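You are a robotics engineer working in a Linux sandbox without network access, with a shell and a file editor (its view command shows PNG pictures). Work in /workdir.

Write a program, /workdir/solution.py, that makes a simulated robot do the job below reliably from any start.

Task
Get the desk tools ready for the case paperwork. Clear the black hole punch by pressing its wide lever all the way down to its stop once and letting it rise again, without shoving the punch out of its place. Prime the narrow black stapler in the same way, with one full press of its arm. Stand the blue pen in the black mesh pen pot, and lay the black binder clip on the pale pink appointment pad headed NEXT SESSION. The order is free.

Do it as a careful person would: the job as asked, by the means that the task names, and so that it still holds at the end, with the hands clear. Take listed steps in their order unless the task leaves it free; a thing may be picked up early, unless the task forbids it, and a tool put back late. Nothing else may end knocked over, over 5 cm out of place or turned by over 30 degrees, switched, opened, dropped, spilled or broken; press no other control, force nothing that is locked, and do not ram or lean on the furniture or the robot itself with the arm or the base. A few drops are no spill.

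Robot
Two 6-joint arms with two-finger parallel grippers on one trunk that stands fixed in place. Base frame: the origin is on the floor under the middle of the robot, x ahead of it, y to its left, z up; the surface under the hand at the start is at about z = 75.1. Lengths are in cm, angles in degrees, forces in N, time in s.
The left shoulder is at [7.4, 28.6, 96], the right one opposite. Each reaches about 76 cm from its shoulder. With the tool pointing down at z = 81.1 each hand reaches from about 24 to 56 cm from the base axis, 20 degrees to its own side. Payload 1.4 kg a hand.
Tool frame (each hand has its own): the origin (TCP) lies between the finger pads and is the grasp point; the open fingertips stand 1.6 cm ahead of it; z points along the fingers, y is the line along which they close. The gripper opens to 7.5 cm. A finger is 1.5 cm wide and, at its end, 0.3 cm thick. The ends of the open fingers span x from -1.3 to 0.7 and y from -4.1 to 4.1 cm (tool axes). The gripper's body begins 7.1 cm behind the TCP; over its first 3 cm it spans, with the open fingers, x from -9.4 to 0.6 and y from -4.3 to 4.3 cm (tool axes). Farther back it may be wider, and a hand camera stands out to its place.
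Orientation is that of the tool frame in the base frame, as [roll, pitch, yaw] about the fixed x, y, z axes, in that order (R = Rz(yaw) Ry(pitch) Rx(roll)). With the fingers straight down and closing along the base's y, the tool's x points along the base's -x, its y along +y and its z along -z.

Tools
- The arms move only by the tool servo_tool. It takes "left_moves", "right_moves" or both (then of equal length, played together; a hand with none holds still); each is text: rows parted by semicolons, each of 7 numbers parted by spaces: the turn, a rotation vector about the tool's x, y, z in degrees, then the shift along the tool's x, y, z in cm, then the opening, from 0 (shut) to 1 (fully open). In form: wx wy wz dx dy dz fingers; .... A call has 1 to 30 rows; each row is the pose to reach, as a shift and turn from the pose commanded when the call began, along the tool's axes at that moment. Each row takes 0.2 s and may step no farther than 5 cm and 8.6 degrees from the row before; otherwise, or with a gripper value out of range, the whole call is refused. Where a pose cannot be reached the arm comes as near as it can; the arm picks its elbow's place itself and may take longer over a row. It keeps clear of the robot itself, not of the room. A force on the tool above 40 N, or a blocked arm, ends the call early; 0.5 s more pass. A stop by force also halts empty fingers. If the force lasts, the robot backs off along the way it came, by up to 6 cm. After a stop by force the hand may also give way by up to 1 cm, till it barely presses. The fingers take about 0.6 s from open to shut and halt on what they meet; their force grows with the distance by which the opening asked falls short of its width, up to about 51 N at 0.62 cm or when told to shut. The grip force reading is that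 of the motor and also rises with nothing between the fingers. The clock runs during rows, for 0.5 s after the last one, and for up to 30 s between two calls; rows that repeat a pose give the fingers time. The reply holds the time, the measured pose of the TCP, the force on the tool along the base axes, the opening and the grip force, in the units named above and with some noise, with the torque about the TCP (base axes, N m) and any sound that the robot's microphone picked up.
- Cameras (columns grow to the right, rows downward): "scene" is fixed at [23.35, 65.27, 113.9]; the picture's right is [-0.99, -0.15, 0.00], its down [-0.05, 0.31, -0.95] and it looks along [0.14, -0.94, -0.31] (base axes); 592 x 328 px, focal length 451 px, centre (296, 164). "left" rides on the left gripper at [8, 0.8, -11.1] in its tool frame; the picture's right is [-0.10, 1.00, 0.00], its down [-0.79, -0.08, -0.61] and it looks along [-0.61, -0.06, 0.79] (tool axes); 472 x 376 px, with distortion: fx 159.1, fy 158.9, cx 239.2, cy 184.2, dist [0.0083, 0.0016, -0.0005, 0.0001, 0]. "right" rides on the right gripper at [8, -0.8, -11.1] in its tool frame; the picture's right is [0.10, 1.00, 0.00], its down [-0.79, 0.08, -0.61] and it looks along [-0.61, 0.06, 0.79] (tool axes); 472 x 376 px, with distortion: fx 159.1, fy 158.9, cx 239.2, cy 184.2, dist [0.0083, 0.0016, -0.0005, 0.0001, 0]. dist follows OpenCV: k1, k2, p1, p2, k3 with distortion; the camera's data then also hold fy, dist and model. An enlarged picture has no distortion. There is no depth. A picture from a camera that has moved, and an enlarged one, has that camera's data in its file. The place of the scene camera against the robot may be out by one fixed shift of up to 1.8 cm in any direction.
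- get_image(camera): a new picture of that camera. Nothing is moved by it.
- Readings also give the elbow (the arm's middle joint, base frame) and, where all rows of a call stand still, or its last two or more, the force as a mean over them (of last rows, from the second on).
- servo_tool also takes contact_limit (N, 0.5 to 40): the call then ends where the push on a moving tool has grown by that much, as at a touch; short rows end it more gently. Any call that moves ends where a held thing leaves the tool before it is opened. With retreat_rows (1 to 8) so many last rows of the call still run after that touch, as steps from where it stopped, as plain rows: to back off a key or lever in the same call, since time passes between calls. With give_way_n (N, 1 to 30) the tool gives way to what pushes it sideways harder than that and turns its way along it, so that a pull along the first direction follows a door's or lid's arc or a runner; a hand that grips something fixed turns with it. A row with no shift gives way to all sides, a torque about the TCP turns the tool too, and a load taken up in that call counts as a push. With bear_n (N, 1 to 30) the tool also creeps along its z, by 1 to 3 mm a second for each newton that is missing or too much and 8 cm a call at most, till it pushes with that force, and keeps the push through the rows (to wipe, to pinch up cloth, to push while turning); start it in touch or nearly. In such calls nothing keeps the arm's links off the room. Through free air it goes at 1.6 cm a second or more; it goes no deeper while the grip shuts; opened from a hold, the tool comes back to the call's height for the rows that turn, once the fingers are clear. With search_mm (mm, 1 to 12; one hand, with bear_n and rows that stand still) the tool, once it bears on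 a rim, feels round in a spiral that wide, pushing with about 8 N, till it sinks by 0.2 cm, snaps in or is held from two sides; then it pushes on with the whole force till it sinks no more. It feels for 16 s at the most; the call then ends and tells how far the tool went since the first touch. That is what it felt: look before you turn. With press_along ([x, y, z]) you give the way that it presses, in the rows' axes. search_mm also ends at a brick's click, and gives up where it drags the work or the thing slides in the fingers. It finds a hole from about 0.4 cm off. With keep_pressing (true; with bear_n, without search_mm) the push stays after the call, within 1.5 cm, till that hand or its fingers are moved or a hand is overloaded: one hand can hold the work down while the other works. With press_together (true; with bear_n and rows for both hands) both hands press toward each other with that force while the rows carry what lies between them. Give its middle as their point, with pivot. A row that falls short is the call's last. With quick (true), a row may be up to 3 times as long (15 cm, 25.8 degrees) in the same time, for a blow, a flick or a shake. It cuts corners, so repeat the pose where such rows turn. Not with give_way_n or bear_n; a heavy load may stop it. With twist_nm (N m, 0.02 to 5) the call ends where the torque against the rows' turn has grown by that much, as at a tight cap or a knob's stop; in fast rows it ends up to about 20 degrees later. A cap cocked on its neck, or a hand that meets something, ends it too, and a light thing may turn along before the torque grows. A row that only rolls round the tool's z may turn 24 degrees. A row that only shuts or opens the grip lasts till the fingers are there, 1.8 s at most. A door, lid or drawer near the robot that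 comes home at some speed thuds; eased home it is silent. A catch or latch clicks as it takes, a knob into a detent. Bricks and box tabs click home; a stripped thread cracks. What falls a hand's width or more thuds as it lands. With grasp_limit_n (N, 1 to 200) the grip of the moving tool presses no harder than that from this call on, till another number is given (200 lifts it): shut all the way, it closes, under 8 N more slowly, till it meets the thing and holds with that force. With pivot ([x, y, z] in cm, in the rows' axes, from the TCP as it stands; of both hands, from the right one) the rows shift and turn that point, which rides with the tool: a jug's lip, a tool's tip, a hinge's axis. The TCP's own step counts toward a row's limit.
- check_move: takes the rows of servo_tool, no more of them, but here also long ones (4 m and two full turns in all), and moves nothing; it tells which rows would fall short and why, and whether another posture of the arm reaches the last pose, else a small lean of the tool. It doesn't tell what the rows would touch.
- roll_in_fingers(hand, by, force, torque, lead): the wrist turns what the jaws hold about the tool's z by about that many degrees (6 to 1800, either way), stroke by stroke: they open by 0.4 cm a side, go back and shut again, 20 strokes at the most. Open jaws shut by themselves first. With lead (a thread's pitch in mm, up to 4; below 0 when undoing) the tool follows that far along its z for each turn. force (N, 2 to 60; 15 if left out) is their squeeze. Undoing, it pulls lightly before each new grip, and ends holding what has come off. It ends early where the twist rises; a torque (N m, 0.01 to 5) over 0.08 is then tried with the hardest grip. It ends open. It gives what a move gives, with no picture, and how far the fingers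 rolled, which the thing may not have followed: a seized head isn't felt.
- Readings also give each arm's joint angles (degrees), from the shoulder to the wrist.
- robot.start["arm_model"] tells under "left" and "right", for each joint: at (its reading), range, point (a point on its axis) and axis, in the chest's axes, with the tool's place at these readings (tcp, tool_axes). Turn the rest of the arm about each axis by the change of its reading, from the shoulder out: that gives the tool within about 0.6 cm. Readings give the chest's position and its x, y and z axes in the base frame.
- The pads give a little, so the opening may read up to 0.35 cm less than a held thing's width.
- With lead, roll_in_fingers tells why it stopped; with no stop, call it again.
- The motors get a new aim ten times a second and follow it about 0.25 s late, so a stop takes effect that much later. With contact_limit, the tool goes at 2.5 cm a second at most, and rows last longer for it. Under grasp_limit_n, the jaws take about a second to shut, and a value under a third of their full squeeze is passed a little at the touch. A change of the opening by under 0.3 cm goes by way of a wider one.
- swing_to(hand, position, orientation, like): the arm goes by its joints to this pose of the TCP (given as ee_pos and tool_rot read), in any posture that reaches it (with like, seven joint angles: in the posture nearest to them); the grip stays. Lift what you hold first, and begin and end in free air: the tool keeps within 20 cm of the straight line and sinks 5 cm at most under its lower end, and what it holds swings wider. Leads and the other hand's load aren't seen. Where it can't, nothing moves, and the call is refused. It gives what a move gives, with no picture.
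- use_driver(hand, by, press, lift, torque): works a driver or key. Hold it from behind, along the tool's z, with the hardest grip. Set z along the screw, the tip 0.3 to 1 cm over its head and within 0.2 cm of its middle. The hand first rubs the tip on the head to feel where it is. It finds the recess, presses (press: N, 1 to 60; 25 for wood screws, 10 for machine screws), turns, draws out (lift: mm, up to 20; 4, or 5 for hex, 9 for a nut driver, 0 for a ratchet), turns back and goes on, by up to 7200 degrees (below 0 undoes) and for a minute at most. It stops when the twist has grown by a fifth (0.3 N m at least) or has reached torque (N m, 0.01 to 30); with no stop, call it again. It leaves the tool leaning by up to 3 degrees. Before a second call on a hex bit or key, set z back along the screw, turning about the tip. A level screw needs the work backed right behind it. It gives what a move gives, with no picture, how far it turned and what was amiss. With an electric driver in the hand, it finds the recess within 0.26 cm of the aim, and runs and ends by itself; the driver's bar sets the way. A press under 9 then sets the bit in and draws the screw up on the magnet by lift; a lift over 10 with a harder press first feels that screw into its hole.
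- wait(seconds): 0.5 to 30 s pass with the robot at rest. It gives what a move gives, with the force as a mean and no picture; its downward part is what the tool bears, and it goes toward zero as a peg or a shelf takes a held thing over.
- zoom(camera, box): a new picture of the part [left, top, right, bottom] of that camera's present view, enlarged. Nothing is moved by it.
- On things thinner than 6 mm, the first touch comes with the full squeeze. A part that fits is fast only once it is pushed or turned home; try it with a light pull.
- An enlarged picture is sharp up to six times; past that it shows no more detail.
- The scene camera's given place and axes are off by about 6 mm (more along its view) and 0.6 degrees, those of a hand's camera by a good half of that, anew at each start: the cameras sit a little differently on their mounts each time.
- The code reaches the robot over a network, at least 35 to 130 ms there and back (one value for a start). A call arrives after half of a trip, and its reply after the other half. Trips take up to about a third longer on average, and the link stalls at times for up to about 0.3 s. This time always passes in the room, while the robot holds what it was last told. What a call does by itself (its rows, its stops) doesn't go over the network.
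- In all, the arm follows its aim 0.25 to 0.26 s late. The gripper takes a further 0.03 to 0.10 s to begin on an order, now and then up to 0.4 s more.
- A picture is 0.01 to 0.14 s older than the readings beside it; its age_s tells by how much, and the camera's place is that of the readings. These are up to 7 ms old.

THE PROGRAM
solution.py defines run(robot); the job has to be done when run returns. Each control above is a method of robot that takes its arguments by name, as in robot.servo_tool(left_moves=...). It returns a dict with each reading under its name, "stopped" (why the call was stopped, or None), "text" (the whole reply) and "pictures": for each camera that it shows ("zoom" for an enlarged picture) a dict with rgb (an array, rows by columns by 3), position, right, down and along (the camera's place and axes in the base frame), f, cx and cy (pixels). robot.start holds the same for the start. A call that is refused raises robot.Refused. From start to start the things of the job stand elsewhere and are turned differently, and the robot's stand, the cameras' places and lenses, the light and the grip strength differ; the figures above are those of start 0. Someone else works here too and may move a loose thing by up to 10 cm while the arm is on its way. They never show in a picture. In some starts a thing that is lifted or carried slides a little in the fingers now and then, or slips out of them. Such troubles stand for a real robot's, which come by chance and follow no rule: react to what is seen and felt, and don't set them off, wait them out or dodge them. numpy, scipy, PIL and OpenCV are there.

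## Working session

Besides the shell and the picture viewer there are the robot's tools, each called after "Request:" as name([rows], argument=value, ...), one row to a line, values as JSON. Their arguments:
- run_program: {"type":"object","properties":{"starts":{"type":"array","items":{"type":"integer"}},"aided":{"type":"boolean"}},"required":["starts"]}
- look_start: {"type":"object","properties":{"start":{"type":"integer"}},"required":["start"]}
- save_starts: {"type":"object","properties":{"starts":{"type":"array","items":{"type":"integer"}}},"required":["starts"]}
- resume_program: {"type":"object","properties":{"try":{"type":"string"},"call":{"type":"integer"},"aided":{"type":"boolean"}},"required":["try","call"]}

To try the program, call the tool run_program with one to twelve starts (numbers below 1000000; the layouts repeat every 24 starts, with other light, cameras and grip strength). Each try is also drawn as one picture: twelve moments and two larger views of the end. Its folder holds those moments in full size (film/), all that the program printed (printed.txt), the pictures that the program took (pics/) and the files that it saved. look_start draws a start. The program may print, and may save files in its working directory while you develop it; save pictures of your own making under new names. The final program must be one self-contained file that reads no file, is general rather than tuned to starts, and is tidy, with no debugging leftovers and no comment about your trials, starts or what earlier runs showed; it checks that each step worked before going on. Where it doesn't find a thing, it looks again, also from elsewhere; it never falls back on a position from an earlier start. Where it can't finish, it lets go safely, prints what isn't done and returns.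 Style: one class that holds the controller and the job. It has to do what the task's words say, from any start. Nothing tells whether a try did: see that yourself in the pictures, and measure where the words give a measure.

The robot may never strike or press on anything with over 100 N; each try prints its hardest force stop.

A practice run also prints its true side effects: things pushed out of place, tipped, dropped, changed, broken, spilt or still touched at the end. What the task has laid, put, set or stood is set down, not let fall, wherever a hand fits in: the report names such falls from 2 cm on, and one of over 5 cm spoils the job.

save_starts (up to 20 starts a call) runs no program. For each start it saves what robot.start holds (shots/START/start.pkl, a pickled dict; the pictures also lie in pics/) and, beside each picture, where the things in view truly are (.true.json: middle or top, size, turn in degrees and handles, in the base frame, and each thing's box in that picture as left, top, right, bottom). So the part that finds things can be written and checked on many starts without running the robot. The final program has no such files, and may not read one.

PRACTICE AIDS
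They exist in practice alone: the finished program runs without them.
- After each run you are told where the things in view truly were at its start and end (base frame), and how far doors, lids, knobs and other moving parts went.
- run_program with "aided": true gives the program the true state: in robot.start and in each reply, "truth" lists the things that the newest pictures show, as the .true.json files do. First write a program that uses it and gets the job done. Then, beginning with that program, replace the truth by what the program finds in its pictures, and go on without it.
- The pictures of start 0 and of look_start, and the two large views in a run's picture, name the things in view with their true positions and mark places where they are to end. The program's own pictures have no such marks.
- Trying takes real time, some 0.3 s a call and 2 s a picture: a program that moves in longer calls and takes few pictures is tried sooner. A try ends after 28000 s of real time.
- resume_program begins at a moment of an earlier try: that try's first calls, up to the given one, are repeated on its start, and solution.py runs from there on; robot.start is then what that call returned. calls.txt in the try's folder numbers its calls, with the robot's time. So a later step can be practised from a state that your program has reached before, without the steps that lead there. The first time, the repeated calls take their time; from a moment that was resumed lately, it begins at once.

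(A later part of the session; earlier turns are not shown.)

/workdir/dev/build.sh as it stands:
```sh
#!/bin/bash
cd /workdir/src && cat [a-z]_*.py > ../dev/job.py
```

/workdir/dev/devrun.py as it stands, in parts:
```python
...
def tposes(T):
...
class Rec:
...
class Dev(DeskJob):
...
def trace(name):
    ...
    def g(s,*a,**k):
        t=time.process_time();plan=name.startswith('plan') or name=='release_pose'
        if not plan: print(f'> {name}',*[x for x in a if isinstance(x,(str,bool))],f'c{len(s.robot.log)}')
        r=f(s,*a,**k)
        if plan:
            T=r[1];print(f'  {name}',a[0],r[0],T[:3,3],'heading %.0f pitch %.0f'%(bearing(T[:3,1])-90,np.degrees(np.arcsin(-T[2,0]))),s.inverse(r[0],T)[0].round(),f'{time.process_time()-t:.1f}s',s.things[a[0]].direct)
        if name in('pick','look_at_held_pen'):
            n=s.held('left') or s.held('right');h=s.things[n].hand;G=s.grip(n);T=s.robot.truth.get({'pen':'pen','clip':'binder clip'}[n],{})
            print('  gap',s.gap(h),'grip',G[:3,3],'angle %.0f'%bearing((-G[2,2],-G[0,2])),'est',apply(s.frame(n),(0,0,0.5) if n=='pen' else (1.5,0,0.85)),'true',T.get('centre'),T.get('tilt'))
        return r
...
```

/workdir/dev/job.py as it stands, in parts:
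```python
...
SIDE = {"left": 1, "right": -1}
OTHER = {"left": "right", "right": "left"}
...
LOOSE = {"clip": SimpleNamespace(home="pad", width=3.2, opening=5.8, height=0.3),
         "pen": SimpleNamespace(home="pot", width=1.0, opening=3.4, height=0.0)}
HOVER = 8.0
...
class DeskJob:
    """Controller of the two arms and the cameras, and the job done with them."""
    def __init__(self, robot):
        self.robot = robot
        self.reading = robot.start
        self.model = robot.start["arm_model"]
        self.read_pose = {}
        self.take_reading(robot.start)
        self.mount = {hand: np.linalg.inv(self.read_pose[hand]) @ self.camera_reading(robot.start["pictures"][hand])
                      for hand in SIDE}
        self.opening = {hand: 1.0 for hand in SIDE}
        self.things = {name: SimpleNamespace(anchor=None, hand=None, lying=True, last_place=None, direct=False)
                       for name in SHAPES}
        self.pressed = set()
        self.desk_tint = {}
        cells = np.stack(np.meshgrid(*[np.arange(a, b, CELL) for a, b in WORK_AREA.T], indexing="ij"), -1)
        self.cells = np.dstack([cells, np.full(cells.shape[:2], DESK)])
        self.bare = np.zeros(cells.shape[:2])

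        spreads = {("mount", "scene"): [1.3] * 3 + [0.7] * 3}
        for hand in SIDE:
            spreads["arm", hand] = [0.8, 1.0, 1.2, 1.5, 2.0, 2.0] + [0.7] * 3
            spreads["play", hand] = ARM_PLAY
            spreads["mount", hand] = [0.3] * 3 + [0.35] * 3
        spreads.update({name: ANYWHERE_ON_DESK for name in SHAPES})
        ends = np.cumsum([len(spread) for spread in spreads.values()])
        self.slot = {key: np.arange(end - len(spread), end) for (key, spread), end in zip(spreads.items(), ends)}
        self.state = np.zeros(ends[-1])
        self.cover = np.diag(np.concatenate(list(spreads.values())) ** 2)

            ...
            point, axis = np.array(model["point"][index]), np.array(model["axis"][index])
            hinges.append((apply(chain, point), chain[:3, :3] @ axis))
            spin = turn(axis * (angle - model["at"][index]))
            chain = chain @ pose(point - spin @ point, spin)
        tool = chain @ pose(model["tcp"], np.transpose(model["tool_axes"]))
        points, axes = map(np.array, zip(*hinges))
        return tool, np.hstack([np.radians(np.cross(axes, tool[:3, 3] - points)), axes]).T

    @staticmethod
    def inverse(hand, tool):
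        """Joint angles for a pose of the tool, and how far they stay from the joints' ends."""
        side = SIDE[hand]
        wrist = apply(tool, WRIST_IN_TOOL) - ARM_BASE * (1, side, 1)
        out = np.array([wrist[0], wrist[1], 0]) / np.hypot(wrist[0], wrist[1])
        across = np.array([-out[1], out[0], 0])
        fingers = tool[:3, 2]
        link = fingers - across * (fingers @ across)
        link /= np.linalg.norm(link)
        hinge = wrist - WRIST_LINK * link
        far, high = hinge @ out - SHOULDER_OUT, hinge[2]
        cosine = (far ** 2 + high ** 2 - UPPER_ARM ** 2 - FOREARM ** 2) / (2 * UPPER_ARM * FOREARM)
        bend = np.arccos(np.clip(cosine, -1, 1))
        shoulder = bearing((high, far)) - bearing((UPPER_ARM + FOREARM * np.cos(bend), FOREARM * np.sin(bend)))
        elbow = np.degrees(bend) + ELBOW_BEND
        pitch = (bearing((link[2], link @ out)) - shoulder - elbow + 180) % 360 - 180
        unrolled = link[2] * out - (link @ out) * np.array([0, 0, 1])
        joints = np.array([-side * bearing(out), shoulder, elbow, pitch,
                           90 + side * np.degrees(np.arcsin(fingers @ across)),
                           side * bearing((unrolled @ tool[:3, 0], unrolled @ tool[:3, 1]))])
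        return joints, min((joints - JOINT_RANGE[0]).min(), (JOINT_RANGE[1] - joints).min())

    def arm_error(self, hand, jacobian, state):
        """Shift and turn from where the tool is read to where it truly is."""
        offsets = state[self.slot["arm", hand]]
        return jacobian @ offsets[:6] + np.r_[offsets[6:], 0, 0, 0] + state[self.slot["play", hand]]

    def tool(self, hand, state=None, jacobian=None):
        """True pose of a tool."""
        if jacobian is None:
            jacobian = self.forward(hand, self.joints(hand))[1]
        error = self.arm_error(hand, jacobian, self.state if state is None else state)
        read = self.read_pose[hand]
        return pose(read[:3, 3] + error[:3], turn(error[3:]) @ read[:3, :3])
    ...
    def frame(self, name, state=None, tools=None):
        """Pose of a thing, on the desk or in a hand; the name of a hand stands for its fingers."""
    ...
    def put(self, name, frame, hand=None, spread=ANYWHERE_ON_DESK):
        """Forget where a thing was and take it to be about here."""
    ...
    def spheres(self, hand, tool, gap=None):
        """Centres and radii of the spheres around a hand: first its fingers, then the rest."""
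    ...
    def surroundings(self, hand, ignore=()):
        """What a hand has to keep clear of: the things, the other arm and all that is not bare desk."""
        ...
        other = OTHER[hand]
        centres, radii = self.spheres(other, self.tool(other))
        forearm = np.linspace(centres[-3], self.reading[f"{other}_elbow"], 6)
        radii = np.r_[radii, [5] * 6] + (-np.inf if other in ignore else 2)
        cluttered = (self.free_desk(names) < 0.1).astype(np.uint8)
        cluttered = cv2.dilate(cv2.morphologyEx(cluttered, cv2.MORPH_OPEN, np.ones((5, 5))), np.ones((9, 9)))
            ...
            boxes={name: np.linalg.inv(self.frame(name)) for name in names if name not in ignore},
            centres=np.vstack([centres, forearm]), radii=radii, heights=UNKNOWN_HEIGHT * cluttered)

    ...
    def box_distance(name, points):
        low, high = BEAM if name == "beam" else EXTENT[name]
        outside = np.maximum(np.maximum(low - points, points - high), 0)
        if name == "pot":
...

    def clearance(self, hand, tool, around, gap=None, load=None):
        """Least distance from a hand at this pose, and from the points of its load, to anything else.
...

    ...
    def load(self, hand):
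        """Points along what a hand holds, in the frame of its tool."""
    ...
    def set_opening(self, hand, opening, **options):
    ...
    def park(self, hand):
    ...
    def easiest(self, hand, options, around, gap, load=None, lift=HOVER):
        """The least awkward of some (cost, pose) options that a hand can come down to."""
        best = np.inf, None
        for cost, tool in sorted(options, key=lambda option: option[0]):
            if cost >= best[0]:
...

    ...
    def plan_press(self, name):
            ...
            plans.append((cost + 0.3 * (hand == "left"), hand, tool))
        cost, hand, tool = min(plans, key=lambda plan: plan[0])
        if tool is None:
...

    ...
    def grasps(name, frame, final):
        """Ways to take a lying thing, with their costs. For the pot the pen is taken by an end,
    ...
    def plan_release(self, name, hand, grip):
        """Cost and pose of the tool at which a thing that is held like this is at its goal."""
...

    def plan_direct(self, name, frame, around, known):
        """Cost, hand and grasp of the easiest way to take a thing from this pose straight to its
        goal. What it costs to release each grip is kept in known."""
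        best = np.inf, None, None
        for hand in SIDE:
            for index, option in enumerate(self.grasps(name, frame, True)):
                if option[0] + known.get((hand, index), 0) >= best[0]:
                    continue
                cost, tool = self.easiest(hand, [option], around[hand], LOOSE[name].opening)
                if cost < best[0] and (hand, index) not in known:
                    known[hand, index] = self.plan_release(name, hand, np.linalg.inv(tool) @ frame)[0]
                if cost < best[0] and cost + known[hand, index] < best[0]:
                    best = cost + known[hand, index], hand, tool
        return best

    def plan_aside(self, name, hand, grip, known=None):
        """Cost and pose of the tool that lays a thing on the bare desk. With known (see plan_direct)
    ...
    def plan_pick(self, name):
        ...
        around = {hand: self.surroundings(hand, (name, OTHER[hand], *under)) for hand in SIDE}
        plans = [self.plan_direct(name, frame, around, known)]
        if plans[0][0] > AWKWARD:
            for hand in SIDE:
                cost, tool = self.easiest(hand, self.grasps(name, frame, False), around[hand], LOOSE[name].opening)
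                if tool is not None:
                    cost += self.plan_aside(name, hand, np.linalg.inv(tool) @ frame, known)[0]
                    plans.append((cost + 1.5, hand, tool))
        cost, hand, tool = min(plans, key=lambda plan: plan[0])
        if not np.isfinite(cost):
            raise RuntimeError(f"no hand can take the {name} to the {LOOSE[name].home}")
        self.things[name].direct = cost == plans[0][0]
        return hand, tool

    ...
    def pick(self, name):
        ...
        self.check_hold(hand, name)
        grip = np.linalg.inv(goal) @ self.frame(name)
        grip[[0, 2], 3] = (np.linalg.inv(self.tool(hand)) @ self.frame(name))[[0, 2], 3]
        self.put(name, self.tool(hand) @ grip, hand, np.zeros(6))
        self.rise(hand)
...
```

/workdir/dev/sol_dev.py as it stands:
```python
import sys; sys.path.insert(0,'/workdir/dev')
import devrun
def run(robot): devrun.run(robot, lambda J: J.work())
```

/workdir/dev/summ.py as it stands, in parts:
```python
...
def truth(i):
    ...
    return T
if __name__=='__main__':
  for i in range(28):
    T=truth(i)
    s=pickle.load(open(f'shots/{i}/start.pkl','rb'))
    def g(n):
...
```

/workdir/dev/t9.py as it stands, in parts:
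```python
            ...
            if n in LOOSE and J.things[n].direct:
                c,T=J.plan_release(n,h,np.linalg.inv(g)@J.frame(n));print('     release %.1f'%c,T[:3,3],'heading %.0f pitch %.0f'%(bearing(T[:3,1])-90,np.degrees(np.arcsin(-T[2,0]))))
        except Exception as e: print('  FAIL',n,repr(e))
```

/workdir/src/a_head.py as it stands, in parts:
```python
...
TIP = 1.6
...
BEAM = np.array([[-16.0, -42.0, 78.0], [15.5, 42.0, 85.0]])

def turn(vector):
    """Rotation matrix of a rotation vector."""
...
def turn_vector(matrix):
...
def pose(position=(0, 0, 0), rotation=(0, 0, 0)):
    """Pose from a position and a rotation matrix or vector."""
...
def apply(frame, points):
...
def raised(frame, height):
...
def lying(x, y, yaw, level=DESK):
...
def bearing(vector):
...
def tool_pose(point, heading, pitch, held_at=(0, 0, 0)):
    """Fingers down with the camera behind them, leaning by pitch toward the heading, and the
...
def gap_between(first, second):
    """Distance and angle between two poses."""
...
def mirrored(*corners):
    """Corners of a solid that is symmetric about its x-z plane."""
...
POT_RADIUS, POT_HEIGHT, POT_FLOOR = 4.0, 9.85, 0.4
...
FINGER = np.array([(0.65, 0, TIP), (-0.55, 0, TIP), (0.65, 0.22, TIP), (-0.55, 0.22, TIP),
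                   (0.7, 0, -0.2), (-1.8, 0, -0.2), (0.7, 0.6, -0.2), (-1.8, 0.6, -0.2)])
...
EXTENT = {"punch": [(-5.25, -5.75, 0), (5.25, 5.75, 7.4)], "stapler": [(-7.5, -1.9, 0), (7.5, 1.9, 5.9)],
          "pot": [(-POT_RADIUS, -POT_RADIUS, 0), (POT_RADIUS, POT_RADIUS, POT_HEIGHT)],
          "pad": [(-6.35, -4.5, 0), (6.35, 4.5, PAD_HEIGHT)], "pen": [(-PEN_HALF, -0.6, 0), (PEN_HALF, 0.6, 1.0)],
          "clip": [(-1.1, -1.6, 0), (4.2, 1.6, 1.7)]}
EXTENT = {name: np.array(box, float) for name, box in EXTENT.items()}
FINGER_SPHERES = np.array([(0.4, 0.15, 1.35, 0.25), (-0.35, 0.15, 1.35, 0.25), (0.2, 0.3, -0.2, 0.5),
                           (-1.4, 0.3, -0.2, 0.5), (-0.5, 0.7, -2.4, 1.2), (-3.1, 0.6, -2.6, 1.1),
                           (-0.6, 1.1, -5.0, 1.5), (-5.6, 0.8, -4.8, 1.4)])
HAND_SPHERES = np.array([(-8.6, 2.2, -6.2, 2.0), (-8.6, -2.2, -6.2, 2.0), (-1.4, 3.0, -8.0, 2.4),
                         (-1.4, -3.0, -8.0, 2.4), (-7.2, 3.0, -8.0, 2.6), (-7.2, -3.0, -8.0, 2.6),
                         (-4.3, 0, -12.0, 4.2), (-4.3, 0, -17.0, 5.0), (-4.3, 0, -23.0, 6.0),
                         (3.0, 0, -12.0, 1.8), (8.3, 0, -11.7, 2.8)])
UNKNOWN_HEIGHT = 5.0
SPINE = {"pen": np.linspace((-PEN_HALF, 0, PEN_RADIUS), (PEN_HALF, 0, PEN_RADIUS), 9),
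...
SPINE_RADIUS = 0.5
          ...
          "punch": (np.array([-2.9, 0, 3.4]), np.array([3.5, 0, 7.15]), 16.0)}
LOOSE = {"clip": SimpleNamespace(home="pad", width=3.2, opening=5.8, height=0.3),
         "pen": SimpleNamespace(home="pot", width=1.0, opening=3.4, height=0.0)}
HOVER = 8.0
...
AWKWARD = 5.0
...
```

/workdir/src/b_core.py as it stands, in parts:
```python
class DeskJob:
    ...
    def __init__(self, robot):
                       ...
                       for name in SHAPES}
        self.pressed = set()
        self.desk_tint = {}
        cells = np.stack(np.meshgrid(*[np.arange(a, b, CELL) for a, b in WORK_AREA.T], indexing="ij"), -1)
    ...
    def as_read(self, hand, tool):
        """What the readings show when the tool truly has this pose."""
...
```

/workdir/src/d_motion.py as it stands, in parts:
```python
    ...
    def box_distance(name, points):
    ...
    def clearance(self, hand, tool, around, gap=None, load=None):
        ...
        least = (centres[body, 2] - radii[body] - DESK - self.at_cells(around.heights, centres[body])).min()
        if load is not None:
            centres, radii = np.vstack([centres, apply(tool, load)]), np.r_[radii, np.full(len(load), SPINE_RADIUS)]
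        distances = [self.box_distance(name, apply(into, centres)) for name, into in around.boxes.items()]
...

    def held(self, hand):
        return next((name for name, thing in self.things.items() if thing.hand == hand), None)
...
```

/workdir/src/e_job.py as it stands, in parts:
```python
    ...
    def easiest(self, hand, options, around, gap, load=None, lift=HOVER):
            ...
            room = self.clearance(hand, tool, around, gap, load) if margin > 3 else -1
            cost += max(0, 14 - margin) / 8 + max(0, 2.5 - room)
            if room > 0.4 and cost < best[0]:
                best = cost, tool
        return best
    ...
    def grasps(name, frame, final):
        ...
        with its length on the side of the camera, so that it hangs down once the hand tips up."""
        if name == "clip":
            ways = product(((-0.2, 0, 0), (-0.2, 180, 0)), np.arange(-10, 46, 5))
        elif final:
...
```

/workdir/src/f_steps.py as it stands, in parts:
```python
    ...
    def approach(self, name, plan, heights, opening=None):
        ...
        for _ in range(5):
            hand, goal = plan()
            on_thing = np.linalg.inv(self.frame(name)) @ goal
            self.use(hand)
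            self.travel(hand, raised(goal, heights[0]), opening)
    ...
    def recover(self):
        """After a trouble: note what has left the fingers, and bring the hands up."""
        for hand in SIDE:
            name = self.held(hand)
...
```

Request:
run_program(starts=[2], aided=true)

```text
start 2: the program ran to its end; ended at 4 s after 13 calls; force stops 0; side effects: none; picture: runs/009_start2/film.png
truly, at the start (base frame, cm): hole punch lever middle [38.7, -10.0, 80.9], turned to -0.0 degrees (shut 0.0, open 16.0); stapler arm middle [25.8, -19.5, 79.2], turned to -0.0 degrees (shut 0.0, open 9.0); pen middle [33.5, 6.2, 75.6], turned -88.0 degrees; pen pot top [54.2, 4.7, 75.5], turned -18.0 degrees; binder clip middle [22.1, -6.4, 75.9], turned -140.0 degrees; appointment pad middle [53.7, -18.6, 75.5], turned 141.0 degrees; stapler middle [25.9, -19.4, 76.7], turned -135.0 degrees; green tapping pad middle [30.4, -37.5, 79.4], slid to -0.0 (shut 0.0, open 0.6); hole punch middle [39.5, -10.7, 77.0], turned -135.0 degrees; yellow tapping pad middle [25.5, -42.4, 79.4], slid to -0.0 (shut 0.0, open 0.6); counter pointer middle [33.5, -43.9, 78.9], turned to 0.0 degrees (shut 0.0, open 243.0); pen pot middle [54.2, 4.7, 80.0], turned -18.0 degrees; tap counter middle [28.3, -45.3, 76.9], turned -135.0 degrees; red tapping pad middle [20.5, -47.4, 79.4], slid to -0.0 (shut 0.0, open 0.6); zero button middle [26.5, -51.0, 79.3], slid to -0.0 (shut 0.0, open 0.6); ink pad middle [57.2, -33.8, 75.7], turned -135.0 degrees
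truly, at the end (base frame, cm): hole punch lever middle [38.7, -10.0, 80.9], turned to -0.0 degrees (shut 0.0, open 16.0); stapler arm middle [25.8, -19.5, 79.2], turned to -0.0 degrees (shut 0.0, open 9.0); pen middle [33.5, 6.2, 75.6], turned -88.0 degrees; pen pot top [54.2, 4.7, 75.5], turned -18.0 degrees; binder clip middle [22.1, -6.4, 75.9], turned -140.0 degrees; appointment pad middle [53.7, -18.6, 75.5], turned 141.0 degrees; yellow tapping pad middle [25.5, -42.4, 79.4], slid to -0.0 (shut 0.0, open 0.6); green tapping pad middle [30.4, -37.5, 79.4], slid to -0.0 (shut 0.0, open 0.6); counter pointer middle [33.5, -43.9, 78.9], turned to 0.0 degrees (shut 0.0, open 243.0); red tapping pad middle [20.5, -47.4, 79.4], slid to -0.0 (shut 0.0, open 0.6); zero button middle [26.5, -51.0, 79.3], slid to -0.0 (shut 0.0, open 0.6); tap counter middle [28.3, -45.3, 76.9], turned -135.0 degrees; dial middle [13.8, -55.5, 79.9], turned to 0.0 degrees (shut 0.0, open 355.0); pen pot middle [54.2, 4.7, 80.0], turned -18.0 degrees; kitchen timer middle [13.8, -55.5, 76.8], turned -135.0 degrees; stapler middle [25.9, -19.4, 76.7], turned -135.0 degrees
truly, parts that move: hole punch lever turns from 0 (shut) to 16 (open) degrees: -0 at the start, -0 to -0 on the way, -0 at the end; stapler arm turns from 0 (shut) to 9 (open) degrees: -0 at the start, -0 to -0 on the way, -0 at the end; green tapping pad slides from 0 (shut) to 6 (open) mm: -0 at the start, -0 to -0 on the way, -0 at the end; yellow tapping pad slides from 0 (shut) to 6 (open) mm: -0 at the start, -0 to -0 on the way, -0 at the end; counter pointer turns from 0 (shut) to 243 (open) degrees: 0 at the start, 0 to 0 on the way, 0 at the end; red tapping pad slides from 0 (shut) to 6 (open) mm: -0 at the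 start, -0 to -0 on the way, -0 at the end; zero button slides from 0 (shut) to 6 (open) mm: -0 at the start, -0 to -0 on the way, -0 at the end; metronome weight slides from -30 (shut) to 28 (open) mm: -0 at the start, -0 to -0 on the way, -0 at the end
top 87.05000000000003 the arm would meet the robot's body; short by 0.5 cm and 0.0 
-10 0 17.7 the arm would meet the robot's body; short by 0.4 cm and 0.0  sphere 14 [17.7 -6.9 82. ] 1.5 0.7
-10 10 26.2 the arm would meet the robot's body; short by 0.6 cm and 0.0  sphere 26 [16.2 -1.2 87.1] 2.8 -0.6
-10 20 29.4 the arm would meet the robot's body; short by 0.6 cm and 0.0  sphere 26 [17.8 -1.  85.2] 2.8 -0.5
-10 30 31.0 the arm would meet the robot's body; short by 3.5 cm and 0.0  sphere 26 [18.2 -0.7 83. ] 2.8 -0.1
-50 0 20.9 the arm would meet the robot's body; short by 0.7 cm and 0.0  sphere 26 [15.6  3.4 88.7] 2.8 0.9
-50 15 23.6 the arm would meet the robot's body; short by 0.7 cm and 0.0  sphere 26 [16.5  5.5 86.2] 2.8 -1.3
-90 0 22.0 the arm would meet the robot's body; short by 0.7 cm and 0.0  sphere 21 [ 19.  -10.2  85. ] 2.6 0.9
-138 0 26.8 the arm would meet the robot's body; short by 0.7 cm and 0.0  sphere 21 [19.4 -5.6 85. ] 2.6 1.3
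-138 20 25.2 the arm would meet the robot's body; short by 0.4 cm and 0.0  sphere 17 [19.3 -5.4 85.8] 2.0 1.8
-138 40 22.0 the arm would meet the robot's body; short by 0.6 cm and 0.0  sphere 15 [18.7 -1.1 84.3] 1.4 1.8
-170 0 26.2 the arm would meet the robot's body; short by 0.5 cm and 0.0  sphere 17 [17.4 -2.3 83.2] 2.0 -0.1
```

```bash
cd /workdir; cp dev/sol_dev.py solution.py; python3 - <<'EOF'
s=open('src/d_motion.py').read()
old=s[s.index('        if load is not None:\n            centres, radii = np.vstack'):s.index('    def held(self')]
s=s.replace(old,'''        if (centres[:, 0] - radii).min() < BEAM[1, 0] + 6:
            read = apply(self.as_read(hand, tool) @ np.linalg.inv(tool), centres)
            least = min(least, (self.box_distance("beam", read) - radii - BEAM_MARGINS).min())
        if load is not None:
            centres, radii = np.vstack([centres, apply(tool, load)]), np.r_[radii, np.full(len(load), SPINE_RADIUS)]
        distances = [self.box_distance(name, apply(into, centres)) for name, into in around.boxes.items()]
        distances.append((np.linalg.norm(centres[:, None] - around.centres, axis=2) - around.radii).min(1))
        return min(least, (np.min(distances, axis=0) - radii).min())

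''')
open('src/d_motion.py','w').write(s)
s=open('src/a_head.py').read()
s=s.replace('''UNKNOWN_HEIGHT =''','''BEAM_MARGINS = np.r_[np.full(2 * len(FINGER_SPHERES) + len(HAND_SPHERES) - 2, 1.4), 0, 0]
UNKNOWN_HEIGHT =''')
open('src/a_head.py','w').write(s)
s=open('src/e_job.py').read()
s=s.replace('''        if name == "clip":
            ways = product(((-0.2, 0, 0), (-0.2, 180, 0)), np.arange(-10, 46, 5))''','''        if name == "clip":
            ways = product(((-0.2, 0, 0), (-0.2, 180, 0)), np.arange(-10 if final else -35, 46, 5))''')
s=s.replace('''            cost += max(0, 14 - margin) / 8 + max(0, 2.5 - room)
''','''            cost += max(0, 14 - margin) / 8 + max(0, 2.5 - room)
            cost += sum(2 for failed in self.failed if np.less(gap_between(tool, failed), (2, 8)).all())
''')
open('src/e_job.py','w').write(s)
s=open('src/b_core.py').read()
s=s.replace("        self.pressed = set()","        self.pressed = set()\n        self.aim, self.failed = None, []")
open('src/b_core.py','w').write(s)
s=open('src/f_steps.py').read()
s=s.replace('''            hand, goal = plan()
''','''            hand, goal = plan()
            self.aim = goal
''')
s=s.replace('''        """After a trouble: note what has left the fingers, and bring the hands up."""
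''','''        """After a trouble: note what has failed or left the fingers, and bring the hands up."""
        if self.aim is not None:
            self.failed.append(self.aim)
            self.aim = None
''')
open('src/f_steps.py','w').write(s)
EOF
dev/build.sh; cd dev; (OMP_NUM_THREADS=1 python3 t9.py 0 12 > /tmp/a.txt &  OMP_NUM_THREADS=1 python3 t9.py 12 24 > /tmp/b.txt; wait); cat /tmp/a.txt /tmp/b.txt | grep -v "plan_press stapler" | sed 's/array//g; s/  */ /g; s/heading/h/; s/pitch/p/; s/plan_//' | awk '/^layout/{printf "\n%s %s", $1,$2; next} /press punch/{printf " punch:%s", $3; next} {gsub(/\[[^]]*\] h/,"h"); gsub(/\[[^]]*\]/,""); printf " |%s",$0}'
```

```text
layout 0 punch:right | FAIL clip RuntimeError('no hand can take the clip to the pad') | pick pen left h 37 p 10  0.1s True | release 2.5 h -31 p 85
layout 1 punch:right | pick clip right h 33 p 5  0.8s True | release 0.0 h 0 p 5 | pick pen left h -138 p -0  0.1s True | release 1.8 h -25 p 75
layout 2 punch:right | FAIL clip RuntimeError('no hand can take the clip to the pad') | pick pen right h -268 p 10  0.1s True | release 2.8 h 36 p 85
layout 3 punch:right | pick clip right h 5 p 20  0.4s True | release 3.0 h 31 p 40 | pick pen left h -133 p -15  0.1s True | release 0.7 h -25 p 60
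layout 4 punch:right | pick clip right h 42 p 25  0.8s True | release 0.8 h 35 p 35 | pick pen left h -51 p 20  0.8s False
layout 5 punch:right | pick clip right h 12 p 5  0.4s True | release 0.0 h 6 p 5 | pick pen left h 9 p 10  2.0s False
layout 6 punch:right | pick clip right h -246 p 10  3.6s False | pick pen left h -257 p 10  0.1s True | release 2.5 h -17 p 85
layout 7 punch:right | pick clip right h 62 p 25  0.7s True | release 0.4 h 19 p 35 | pick pen left h 84 p 5  0.1s True | release 2.7 h -19 p 80
layout 8 punch:right | FAIL clip RuntimeError('no hand can take the clip to the pad') | pick pen left h 86 p 5  0.2s True | release 2.7 h -26 p 80
layout 9 punch:right | pick clip right h -268 p 20  0.4s True | release 2.1 h 37 p 40 | FAIL pen RuntimeError('no hand can take the pen to the pot')
layout 10 punch:right | FAIL clip RuntimeError('no hand can take the clip to the pad') | pick pen left h 45 p -20  0.3s True | release 0.4 h -31 p 60
layout 11 punch:right | pick clip right h 14 p 20  0.4s True | release 1.0 h 19 p 35 | pick pen left h 0 p 10  0.1s True | release 3.0 h -24 p 85
layout 12 punch:right | pick clip right h -226 p 10  0.2s True | release 0.0 h 21 p 10 | pick pen left h -11 p 10  0.7s False
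layout 13 punch:right | pick clip left h -32 p -0  2.6s False | FAIL pen RuntimeError('no hand can take the pen to the pot')
layout 14 punch:right | pick clip right h -250 p 10  0.2s True | release 1.0 h 17 p 25 | pick pen right h -209 p 10  0.1s True | release 2.8 h 42 p 85
layout 15 punch:left | pick clip left h -32 p 25  2.4s False | pick pen left h -119 p -15  0.1s True | release 0.7 h -19 p 60
layout 16 punch:right | pick clip right h 50 p -0  1.6s False | pick pen left h -268 p 10  0.1s True | release 3.0 h -30 p 85
layout 17 punch:right | pick clip right h 59 p -0  0.1s True | release 0.0 h 16 p -0 | pick pen left h -133 p -10  0.3s True | release 1.1 h -15 p 65
layout 18 punch:right | pick clip right h 18 p -0  0.2s True | release 0.1 h 15 p 5 | pick pen left h 60 p 10  0.1s True | release 3.0 h -29 p 85
layout 19 punch:right | pick clip right h -226 p 10  0.2s True | release 0.8 h 27 p 20 | pick pen left h 42 p 10  1.8s False
layout 20 punch:right | pick clip right h 36 p 10  0.7s True | release 0.1 h 14 p 15 | pick pen left h 28 p -0  0.1s True | release 1.8 h -24 p 75
layout 21 punch:right | pick clip right h 57 p 25  0.8s True | release 0.1 h 15 p 30 | FAIL pen RuntimeError('no hand can take the pen to the pot')
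layout 22 punch:right | pick clip right h -256 p 5  0.2s True | release 0.0 h 0 p 5 | pick pen left h 25 p 5  0.1s True | release 2.7 h -29 p 80
layout 23 punch:right | FAIL clip RuntimeError('no hand can take the clip to the pad') | pick pen left h 46 p -0  0.1s True | release 1.8 h -32 p 75
```

```bash
cd /workdir/dev; cat > t11.py <<'EOF'
import sys
from devrun import *
from summ import truth
os.chdir('/workdir')
def setup(i):
    s=pickle.load(open(f'shots/{i}/start.pkl','rb'));T=list(truth(i).values());P=tposes(T)
    J=Dev(Rec(SimpleNamespace(start=s,Refused=Exception)))
    for n in P: J.put(n,lying(*P[n]))
    c=J.cells[...,:2]-P['punch'][:2];u=c@np.array([-.707,.707])
    J.bare[:]=np.where(u<19,1,-1)
    for n in P: J.bare[J.box_distance(n,apply(np.linalg.inv(J.frame(n)),J.cells+(0,0,.5)))<1]=-1
    return J,P
if __name__=='__main__':
  for i,n in ((0,'clip'),(2,'clip'),(8,'clip'),(10,'clip'),(23,'clip'),(9,'pen'),(13,'pen'),(21,'pen')):
    J,P=setup(i);print(i,n,P[n].round(1),'pot',P['pot'][:2],'stapler',P['stapler'][:2].round(1))
    for h in SIDE:
        ar=J.surroundings(h,(n,OTHER[h]));o=[]
        for c,T in J.grasps(n,J.frame(n),False):
            m=min(J.inverse(h,raised(T,z))[1] for z in (0,HOVER))
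            if m>3: o.append((round(J.clearance(h,T,ar,LOOSE[n].opening),1),round(bearing(T[:3,1])-90),round(np.degrees(np.arcsin(-T[2,0]))),round(m)))
        print('  ',h,[tuple(map(float,x)) for x in sorted(o)[::-1][:5]])
        c,T=J.easiest(h,J.grasps(n,J.frame(n),False),ar,LOOSE[n].opening)
        if T is not None: print('     aside',c,J.plan_aside(n,h,np.linalg.inv(T)@J.frame(n),{})[0],J.plan_aside(n,h,np.linalg.inv(T)@J.frame(n))[0])
EOF
OMP_NUM_THREADS=1 python3 t11.py
```

```text
0 clip [ 19.9  -6.5 222. ] pot [55.6 -0.1] stapler [ 25.6 -19.6]
   left [(-0.1, 42.0, -5.0, 16.0), (-0.3, -138.0, 45.0, 37.0), (-0.4, 42.0, -10.0, 18.0), (-0.6, 42.0, 0.0, 13.0), (-0.8, -138.0, 40.0, 39.0)]
   right [(-0.1, 42.0, -5.0, 35.0), (-0.4, 42.0, -10.0, 30.0), (-0.6, 42.0, 0.0, 41.0), (-1.0, 42.0, 5.0, 46.0), (-1.2, 42.0, -15.0, 24.0)]
2 clip [ 21.1  -5.3 -50. ] pot [54.2  4.7] stapler [ 25.9 -19.4]
   left [(0.3, -50.0, -5.0, 22.0), (-0.1, -50.0, 0.0, 30.0), (-0.2, -50.0, -10.0, 14.0), (-0.4, -50.0, 5.0, 37.0), (-0.8, -50.0, 10.0, 44.0)]
   right [(0.3, -50.0, -5.0, 21.0), (-0.1, -50.0, 0.0, 17.0), (-0.2, -50.0, -10.0, 24.0), (-0.4, -50.0, 5.0, 14.0), (-0.8, -50.0, 10.0, 11.0)]
8 clip [25.8 -0.3 17. ] pot [51.7  7.9] stapler [ 26.8 -11.4]
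   left [(0.2, -163.0, 20.0, 8.0), (0.0, -163.0, 15.0, 11.0), (-0.1, 17.0, 5.0, 37.0), (-0.6, 17.0, 10.0, 39.0), (-0.8, -163.0, 10.0, 14.0)]
   right [(-0.1, 17.0, 5.0, 39.0), (-0.6, 17.0, 10.0, 45.0), (-0.9, 17.0, 0.0, 34.0), (-1.4, 17.0, -5.0, 28.0), (-1.5, 17.0, 15.0, 50.0)]
10 clip [30.  -8.1 50. ] pot [53.2  2.1] stapler [ 26.  -19.4]
   left [(-1.1, 50.0, 25.0, 3.0), (-1.2, 50.0, 20.0, 6.0), (-1.3, 50.0, 15.0, 9.0), (-1.3, -130.0, -5.0, 18.0), (-1.4, -130.0, -10.0, 15.0)]
   right [(-1.1, 50.0, 35.0, 26.0), (-1.1, 50.0, 30.0, 31.0), (-1.1, 50.0, 25.0, 36.0), (-1.2, 50.0, 20.0, 42.0), (-1.3, 50.0, 40.0, 20.0)]
23 clip [39.1  7.  40. ] pot [57.2 -1.9] stapler [ 33.  -19.4]
   left [(0.3, 40.0, 25.0, 38.0), (0.3, 40.0, 20.0, 37.0), (0.2, 40.0, 30.0, 36.0), (0.2, 40.0, 15.0, 36.0), (0.2, 40.0, 10.0, 34.0)]
   right [(0.3, 40.0, 25.0, 55.0), (0.3, 40.0, 20.0, 45.0), (0.2, 40.0, 30.0, 64.0), (0.2, 40.0, 15.0, 35.0), (0.2, 40.0, 10.0, 24.0)]
9 pen [  62.9   20.9 -150. ] pot [49.9 14.3] stapler [ 33.8 -11.4]
   left [(-2.4, 30.0, 40.0, 54.0), (-2.8, 30.0, 40.0, 42.0), (-2.8, 30.0, 40.0, 25.0), (-2.8, 30.0, 30.0, 38.0), (-2.8, 30.0, 30.0, 20.0)]
   right []
13 pen [60.  19.2 64. ] pot [66.4 10.3] stapler [ 34.7 -17.6]
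   left []
   right []
21 pen [61.3 22.7 84. ] pot [63.1  5.2] stapler [ 40.3 -12. ]
   left []
   right []
```

```bash
cd /workdir; python3 - <<'EOF'
s=open('src/a_head.py').read()
old=s[s.index('FINGER_SPHERES = np.array'):s.index('UNKNOWN_HEIGHT')]
s=s.replace(old,'''FINGER_EDGES = np.array([[(0.6, 0.15, 1.5), (-0.5, 0.15, 1.5)], [(0.6, 0.5, -0.2), (-1.7, 0.5, -0.2)],
                         [(0.6, 2.3, -5.0), (-9.3, 1.7, -5.5)], [(0.6, 2.3, -7.0), (-9.3, 1.7, -7.0)]])
FINGER_SPHERES = np.array([(*point, 0.1) for edge in [FINGER_EDGES[0], *np.linspace(*FINGER_EDGES[1:3], 5), FINGER_EDGES[3]]
                           for point in np.linspace(*edge, 2 + int(np.ptp(edge[:, 0]) / 2))])
HAND_SPHERES = np.array([(x, y, -8.5, 1.4) for x in np.linspace(-8.1, -0.7, 5) for y in (-3, -1, 1, 3)]
                        + [(2.5, 0, -12.0, 1.2), (5.0, 0, -12.0, 1.2), (8.3, 0.5, -11.7, 1.8), (8.3, -0.5, -11.7, 1.8),
                           (-4.3, 0, -12.5, 4.0), (-4.3, 0, -17.0, 5.0), (-4.3, 0, -23.0, 6.0)])
BEAM_MARGIN = 0.6
''')
s=s.replace("width=3.2, opening=5.8","width=3.2, opening=4.8").replace("width=1.0, opening=3.4","width=1.0, opening=2.8")
s=s.replace('''EXTENT = {name: np.array(box, float) for name, box in EXTENT.items()}
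''','''EXTENT = {name: np.array(box, float) for name, box in EXTENT.items()}
BOXES = {name: box[None] for name, box in {**EXTENT, "beam": BEAM}.items()}
BOXES["punch"] = np.array([[(-5.25, -5.75, 0), (5.25, 5.75, 1.4)], [(-4.3, -5.15, 0), (-0.7, 5.15, 5.9)],
                           [(-0.7, -5.15, 0), (4.9, 5.15, 7.4)]])
''')
open('src/a_head.py','w').write(s)
s=open('src/d_motion.py').read()
s=s.replace("- radii - BEAM_MARGINS).min())","- radii).min() - BEAM_MARGIN)")
old=s[s.index('        low, high = BEAM if'):s.index('    def clearance')]
s=s.replace(old,'''        points = points[..., None, :]
        outside = np.maximum(np.maximum(BOXES[name][:, 0] - points, points - BOXES[name][:, 1]), 0)
        if name == "pot":
            outside[..., 0], outside[..., 1] = np.maximum(np.hypot(points[..., 0], points[..., 1]) - POT_RADIUS, 0), 0
        return np.linalg.norm(outside, axis=-1).min(-1)

''')
s=s.replace('''        forearm = np.linspace(centres[-3], self.reading[f"{other}_elbow"], 6)
        radii = np.r_[radii, [5] * 6] + (-np.inf if other in ignore else 2)
''','''        centres = np.vstack([centres[::3], np.linspace(centres[-1], self.reading[f"{other}_elbow"], 6)])
        radii = np.r_[radii[::3], [6] * 6] + 3
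        if other in ignore:
            centres, radii = centres[:1], -np.inf
''').replace("centres=np.vstack([centres, forearm]), radii=radii","centres=centres, radii=radii")
open('src/d_motion.py','w').write(s)

s=open('src/e_job.py').read()
old=s[s.index('    @staticmethod\n    def grasps'):s.index('    @staticmethod\n    def laid')]
s=s.replace(old,'''    @staticmethod
    def grasps(name, final):
        """Ways to take a lying thing: the pose of the thing in the tool, and for each of them the
        poses of the tool at the thing, leaning more or less to the side, with their costs. For the
        pot the pen is taken by an end, with its length on the side of the camera, so that it hangs
        down once the hand tips up."""
        if name == "clip":
            ways = product(((-0.2, 0, 0), (-0.2, 180, 0)), np.arange(-10 if final else -35, 46, 5))
        elif final:
            ways = product(((-5.0, 180, 0), (4.5, 0, 0.3)), np.arange(-25, 16, 5))
        else:
            ways = product([(x, way, abs(x) / 5) for x in (-5, -2.5, 0, 2.5, 4.5) for way in (0, 180)], range(-20, 41, 10))
        loose = LOOSE[name]
        for (along, way, cost), pitch in ways:
            upright = tool_pose((along, 0, loose.height + 0.6 * abs(np.sin(np.radians(pitch)))), way, pitch, (0, 0, TIP))
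            options = []
            for lean in loose.leans:
                tool = pose((0, 0, 0.5), (lean, 0, 0)) @ pose((0, 0, -0.5)) @ upright
                tips = apply(tool, mirrored(*FINGER[:4] + (0, loose.width / 2, 0)))
                options.append((cost + (pitch / 30) ** 2 + 2 * (lean / loose.leans[-1]) ** 2,
                                raised(tool, loose.height * (lean == 0) - tips[:, 2].min())))
            yield np.linalg.inv(upright), options

    def easiest_grasp(self, name, hand, frame, options, around):
        return self.easiest(hand, [(cost, frame @ tool) for cost, tool in options], around, LOOSE[name].opening)

''')
old=s[s.index('    def plan_direct'):s.index('    def plan_aside')]
s=s.replace(old,'''    def plan_direct(self, name, frame, around, known):
        """The easiest way to take a thing from this pose straight to its goal: cost, hand, pose of
        the tool and grip. What it costs to release each grip is kept in known."""
        best = np.inf, None, None, None
        for hand, (index, (grip, options)) in product(SIDE, enumerate(self.final_grasps[name])):
            if options[0][0] + known.get((hand, index), 0) < best[0]:
                cost, tool = self.easiest_grasp(name, hand, frame, options, around[hand])
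                if cost < best[0]:
                    if (hand, index) not in known:
                        known[hand, index] = self.plan_release(name, hand, grip)[0]
                    best = min(best, (cost + known[hand, index], hand, tool, grip), key=first)
        return best

''')
old=s[s.index('        plans = [self.plan_direct(name, frame'):]
s=s.replace(old,'''        plans = [self.plan_direct(name, frame, around, known)]
        for hand in SIDE if plans[0][0] > AWKWARD else ():
            cost, tool, grip = min(((*self.easiest_grasp(name, hand, frame, options, around[hand]), grip)
                                    for grip, options in self.grasps(name, False)), key=first)
            if tool is not None:
                plans.append((cost + self.plan_aside(name, hand, grip, known)[0] + 1.5, hand, tool, grip))
        cost, hand, tool, grip = min(plans, key=first)
        if not np.isfinite(cost):
            raise RuntimeError(f"no hand can take the {name} to the {LOOSE[name].home}")
        self.things[name].direct, self.things[name].planned_grip = cost == plans[0][0], grip
        return hand, tool
''')
s=s.replace("key=lambda option: option[0]","key=first").replace("key=lambda plan: plan[0]","key=first")
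open('src/e_job.py','w').write(s)
s=open('src/a_head.py').read()
s=s.replace("opening=4.8, height=0.3)","opening=4.8, height=0.3, leans=(0, -6, 6, -12, 12))").replace("opening=2.8, height=0.0)","opening=2.8, height=0.0, leans=(0, -9, 9, -18, 18, -27, 27))")
s=s.replace('''def turn(vector):''','''def first(items):
    return items[0]


def turn(vector):''')
open('src/a_head.py','w').write(s)
s=open('src/b_core.py').read()
s=s.replace("        self.pressed = set()","        self.final_grasps = {name: list(self.grasps(name, True)) for name in LOOSE}\n        self.pressed = set()")
s=s.replace("last_place=None, direct=False)","last_place=None, direct=False,\n                                             planned_grip=None)")
open('src/b_core.py','w').write(s)
s=open('src/f_steps.py').read()
s=s.replace('''        grip = np.linalg.inv(goal) @ self.frame(name)
        grip[[0, 2], 3] = (np.linalg.inv(self.tool(hand)) @ self.frame(name))[[0, 2], 3]
''','''        grip = pose((np.linalg.inv(self.tool(hand)) @ goal)[:3, 3] * (1, 0, 1)) @ self.things[name].planned_grip
''')
open('src/f_steps.py','w').write(s)
s=open('dev/t9.py').read()
s=s.replace("np.linalg.inv(g)@J.frame(n))","J.things[n].planned_grip)")
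open('dev/t9.py','w').write(s)
s=open('dev/devrun.py').read()
s=s.replace("'heading %.0f pitch %.0f'%(bearing(T[:3,1])-90,np.degrees(np.arcsin(-T[2,0])))","'heading %.0f pitch %.0f lean %.0f'%(bearing(T[:3,1])-90,np.degrees(np.arcsin(-T[2,0])),np.degrees(np.arcsin(T[2,1])))")
open('dev/devrun.py','w').write(s)
EOF
cat > solution.py <<'EOF'
import sys; sys.path.insert(0,'/workdir/dev')
from job import *
import re
def run(robot):
    J=DeskJob(robot)
    J.park('right');J.set_opening('left',4.8)
    def first_bad(hand,poses):
        o=J.read_pose[hand];rows=[]
        for p in poses:
            s=np.linalg.inv(o)@p;rows.append(' '.join('%.3f'%v for v in (*turn_vector(s),*s[:3,3],0.64)))
        t=robot.check_move(**{hand+'_moves':';'.join(rows)})['text']
        m=re.search(r'\(row (\d+): (.*?)degrees',t)
        return (int(m.group(1))-1,m.group(2)[-22:]) if m else (None,t[:30])
    for hd,p in ((42,0),(42,-10),(42,10),(-10,0),(-10,10),(-10,20),(-50,0),(-50,15),(-90,0),(-138,0),(-138,20),(-138,40),(-170,0)):
        xs=np.arange(31,16,-0.53)
        P=[tool_pose((x,-3,77),hd,p) for x in xs]
        i,t=first_bad('left',[raised(P[0],10)]+P)
        if i:
            c,r=J.spheres('left',P[i-1],4.8);d=J.box_distance('beam',c)-r;k=d.argmin()
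            print(hd,p,round(xs[i-1],1),t,'sphere',k,c[k].round(1),r[k],round(d[k],1))
        else: print(hd,p,i,t)
EOF
dev/build.sh; cd dev; cat > plans.sh <<'EOF'
(OMP_NUM_THREADS=1 python3 t9.py 0 12 > /tmp/a.txt &  OMP_NUM_THREADS=1 python3 t9.py 12 24 > /tmp/b.txt; wait); cat /tmp/a.txt /tmp/b.txt | grep -v "plan_press stapler" | sed 's/array//g; s/  */ /g; s/heading /h/; s/pitch /p/; s/lean /l/; s/plan_pick//; s/RuntimeError.*//; s/True//; s/False/STAGE/' | awk '/^layout/{printf "\n%s", $2; next} /press punch/{printf " %s", $3; next} {gsub(/\[[^]]*\] h/,"h"); gsub(/\[[^]]*\]/,""); printf " |%s",$0}' | sed 's/  */ /g'
EOF
bash plans.sh
```

```text
0 right | clip right h42 p-0 l6 0.4s | release 0.4 h10 p10 | pen left h37 p-5 l-9 0.4s | release 1.5 h-31 p70
1 right | clip right h33 p-0 l0 0.9s | release 0.0 h0 p-0 | pen left h-138 p-10 l9 0.4s | release 1.2 h-25 p65
2 right | clip right h-50 p-5 l0 0.3s | release 0.4 h13 p5 | pen right h-268 p0 l-9 0.4s | release 1.9 h36 p75
3 right | clip right h5 p25 l0 0.6s | release 1.8 h16 p40 | pen left h-133 p-15 l0 0.3s | release 0.8 h-25 p60
4 right | clip right h42 p30 l0 0.9s | release 0.1 h20 p35 | pen right h-231 p5 l-18 0.4s | release 2.7 h36 p80
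5 right | clip right h12 p5 l0 0.7s | release 0.0 h6 p5 | pen left h9 p10 l-9 0.2s | release 3.1 h-21 p85
6 right | clip right h-246 p15 l0 0.9s | release 3.5 h22 p40 | pen left h-257 p-10 l0 0.3s | release 1.2 h-17 p65
7 right | clip right h62 p30 l0 1.0s | release 0.1 h19 p35 | pen left h84 p-5 l-9 0.4s | release 2.0 h-19 p70
8 right | clip right h17 p5 l0 0.4s | release 0.0 h19 p5 | pen left h86 p-10 l0 0.4s | release 1.6 h-26 p65
9 right | clip right h-268 p20 l0 0.7s | release 1.8 h22 p40 | pen left h30 p18 l-27 2.2s STAGE
10 right | clip right h50 p5 l-12 0.5s | release 0.0 h1 p5 | pen left h45 p-20 l0 0.4s | release 0.5 h-31 p60
11 right | clip right h14 p25 l0 0.6s | release 0.4 h19 p35 | pen left h0 p10 l0 0.1s | release 3.1 h-24 p85
12 right | clip right h-226 p10 l0 0.3s | release 0.0 h21 p10 | pen right h-191 p-10 l-9 0.2s | release 2.2 h37 p75
13 right | clip right h-32 p24 l12 0.9s | release 1.8 h13 p40 | pen left h-116 p-20 l9 0.2s | release 0.5 h-18 p60
14 right | clip right h-250 p20 l0 0.5s | release 0.1 h17 p25 | pen right h-209 p-5 l0 0.4s | release 1.5 h42 p70
15 left | clip left h-32 p25 l0 1.7s STAGE | pen left h-119 p-20 l0 0.2s | release 0.5 h-19 p60
16 right | clip right h50 p5 l0 0.5s | release 2.8 h11 p30 | pen left h-268 p-10 l0 0.4s | release 1.6 h-30 p65
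17 right | clip right h59 p-5 l6 0.5s | release 0.1 h16 p-0 | pen left h-133 p-20 l0 0.3s | release 0.5 h-15 p60
18 right | clip right h18 p-5 l0 0.5s | release 0.4 h15 p5 | pen left h60 p-10 l-9 0.3s | release 1.6 h-29 p65
19 right | clip right h-226 p10 l0 0.5s | release 0.4 h12 p20 | pen left h42 p-20 l-9 0.5s | release 1.0 h-37 p60
20 right | clip right h36 p10 l0 0.9s | release 0.1 h14 p15 | pen left h28 p-5 l-9 0.2s | release 1.5 h-24 p70
21 right | clip right h57 p25 l0 1.1s | release 0.1 h15 p30 | pen left h84 p-0 l-18 0.3s | release 2.4 h-23 p75
22 right | clip right h-256 p5 l0 0.4s | release 0.0 h0 p5 | pen left h25 p-5 l-9 0.3s | release 2.0 h-29 p70
23 right | clip right h40 p15 l0 0.8s | release 0.1 h12 p20 | pen left h46 p-5 l-9 0.2s | release 1.5 h-32 p70
```

Request:
run_program(starts=[2], aided=true)

```text
start 2: the program ran to its end; ended at 6 s after 15 calls; force stops 0; side effects: none; picture: runs/010_start2/film.png
truly, at the start (base frame, cm): hole punch lever middle [38.7, -10.0, 80.9], turned to -0.0 degrees (shut 0.0, open 16.0); stapler arm middle [25.8, -19.5, 79.2], turned to -0.0 degrees (shut 0.0, open 9.0); pen middle [33.5, 6.2, 75.6], turned -88.0 degrees; pen pot top [54.2, 4.7, 75.5], turned -18.0 degrees; binder clip middle [22.1, -6.4, 75.9], turned -140.0 degrees; appointment pad middle [53.7, -18.6, 75.5], turned 141.0 degrees; stapler middle [25.9, -19.4, 76.7], turned -135.0 degrees; green tapping pad middle [30.4, -37.5, 79.4], slid to -0.0 (shut 0.0, open 0.6); hole punch middle [39.5, -10.7, 77.0], turned -135.0 degrees; yellow tapping pad middle [25.5, -42.4, 79.4], slid to -0.0 (shut 0.0, open 0.6); counter pointer middle [33.5, -43.9, 78.9], turned to 0.0 degrees (shut 0.0, open 243.0); pen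 pot middle [54.2, 4.7, 80.0], turned -18.0 degrees; tap counter middle [28.3, -45.3, 76.9], turned -135.0 degrees; red tapping pad middle [20.5, -47.4, 79.4], slid to -0.0 (shut 0.0, open 0.6); zero button middle [26.5, -51.0, 79.3], slid to -0.0 (shut 0.0, open 0.6); ink pad middle [57.2, -33.8, 75.7], turned -135.0 degrees
truly, at the end (base frame, cm): hole punch lever middle [38.7, -10.0, 80.9], turned to -0.0 degrees (shut 0.0, open 16.0); stapler arm middle [25.8, -19.5, 79.2], turned to -0.0 degrees (shut 0.0, open 9.0); pen middle [33.5, 6.2, 75.6], turned -88.0 degrees; pen pot top [54.2, 4.7, 75.5], turned -18.0 degrees; binder clip middle [22.1, -6.4, 75.9], turned -140.0 degrees; appointment pad middle [53.7, -18.6, 75.5], turned 141.0 degrees; yellow tapping pad middle [25.5, -42.4, 79.4], slid to -0.0 (shut 0.0, open 0.6); green tapping pad middle [30.4, -37.5, 79.4], slid to -0.0 (shut 0.0, open 0.6); counter pointer middle [33.5, -43.9, 78.9], turned to 0.0 degrees (shut 0.0, open 243.0); red tapping pad middle [20.5, -47.4, 79.4], slid to -0.0 (shut 0.0, open 0.6); zero button middle [26.5, -51.0, 79.3], slid to -0.0 (shut 0.0, open 0.6); tap counter middle [28.3, -45.3, 76.9], turned -135.0 degrees; dial middle [13.8, -55.5, 79.9], turned to 0.0 degrees (shut 0.0, open 355.0); pen pot middle [54.2, 4.7, 80.0], turned -18.0 degrees; kitchen timer middle [13.8, -55.5, 76.8], turned -135.0 degrees; stapler middle [25.9, -19.4, 76.7], turned -135.0 degrees
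truly, parts that move: hole punch lever turns from 0 (shut) to 16 (open) degrees: -0 at the start, -0 to -0 on the way, -0 at the end; stapler arm turns from 0 (shut) to 9 (open) degrees: -0 at the start, -0 to -0 on the way, -0 at the end; green tapping pad slides from 0 (shut) to 6 (open) mm: -0 at the start, -0 to -0 on the way, -0 at the end; yellow tapping pad slides from 0 (shut) to 6 (open) mm: -0 at the start, -0 to -0 on the way, -0 at the end; counter pointer turns from 0 (shut) to 243 (open) degrees: 0 at the start, 0 to 0 on the way, 0 at the end; red tapping pad slides from 0 (shut) to 6 (open) mm: -0 at the start, -0 to -0 on the way, -0 at the end; zero button slides from 0 (shut) to 6 (open) mm: -0 at the start, -0 to -0 on the way, -0 at the end; metronome weight slides from -30 (shut) to 28 (open) mm: -0 at the start, -0 to -0 on the way, -0 at the end
42 0 19.3 ort by 0.7 cm and 0.0  sphere 20 [15.7  0.1 82. ] 0.1 0.1
42 -10 18.8 ort by 0.5 cm and 0.0  sphere 20 [15.9  0.7 82. ] 0.1 0.3
42 10 23.6 ort by 0.8 cm and 0.0  sphere 86 [15.7 -9.5 87.1] 1.8 0.3
-10 0 17.2 ort by 0.7 cm and 0.0  sphere 52 [15.8 -7.5 82. ] 0.1 0.2
-10 10 26.2 ort by 0.6 cm and 0.0  sphere 87 [16.1 -1.7 87.1] 1.8 0.4
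-10 20 29.4 ort by 0.6 cm and 0.0  sphere 87 [17.7 -1.4 85.2] 1.8 0.4
-50 0 19.9 ort by 0.7 cm and 0.0  sphere 52 [15.9 -5.6 82. ] 0.1 0.3
-50 15 23.6 ort by 0.7 cm and 0.0  sphere 87 [16.1  5.1 86.2] 1.8 -0.5
-90 0 20.9 ort by 0.5 cm and 0.0  sphere 52 [16.2 -2.4 82. ] 0.1 0.6
-138 0 26.2 ort by 0.3 cm and 0.0  sphere 57 [16.6 -6.2 82.5] 0.1 1.0
-138 20 24.1 ort by 0.6 cm and 0.0  sphere 57 [16.3 -4.5 85.3] 0.1 0.7
-138 40 20.9 ort by 0.8 cm and 0.0  sphere 51 [16.2 -2.2 85. ] 0.1 0.6
-170 0 25.7 ort by 0.8 cm and 0.0  sphere 57 [15.8 -0.6 82.5] 0.1 0.2
```

```bash
cd /workdir; cp dev/sol_dev.py solution.py; sed -i 's/^BEAM_MARGIN = 0.6/BEAM_MARGIN = 0.7/' src/a_head.py; dev/build.sh
```

```text
(no output)
```

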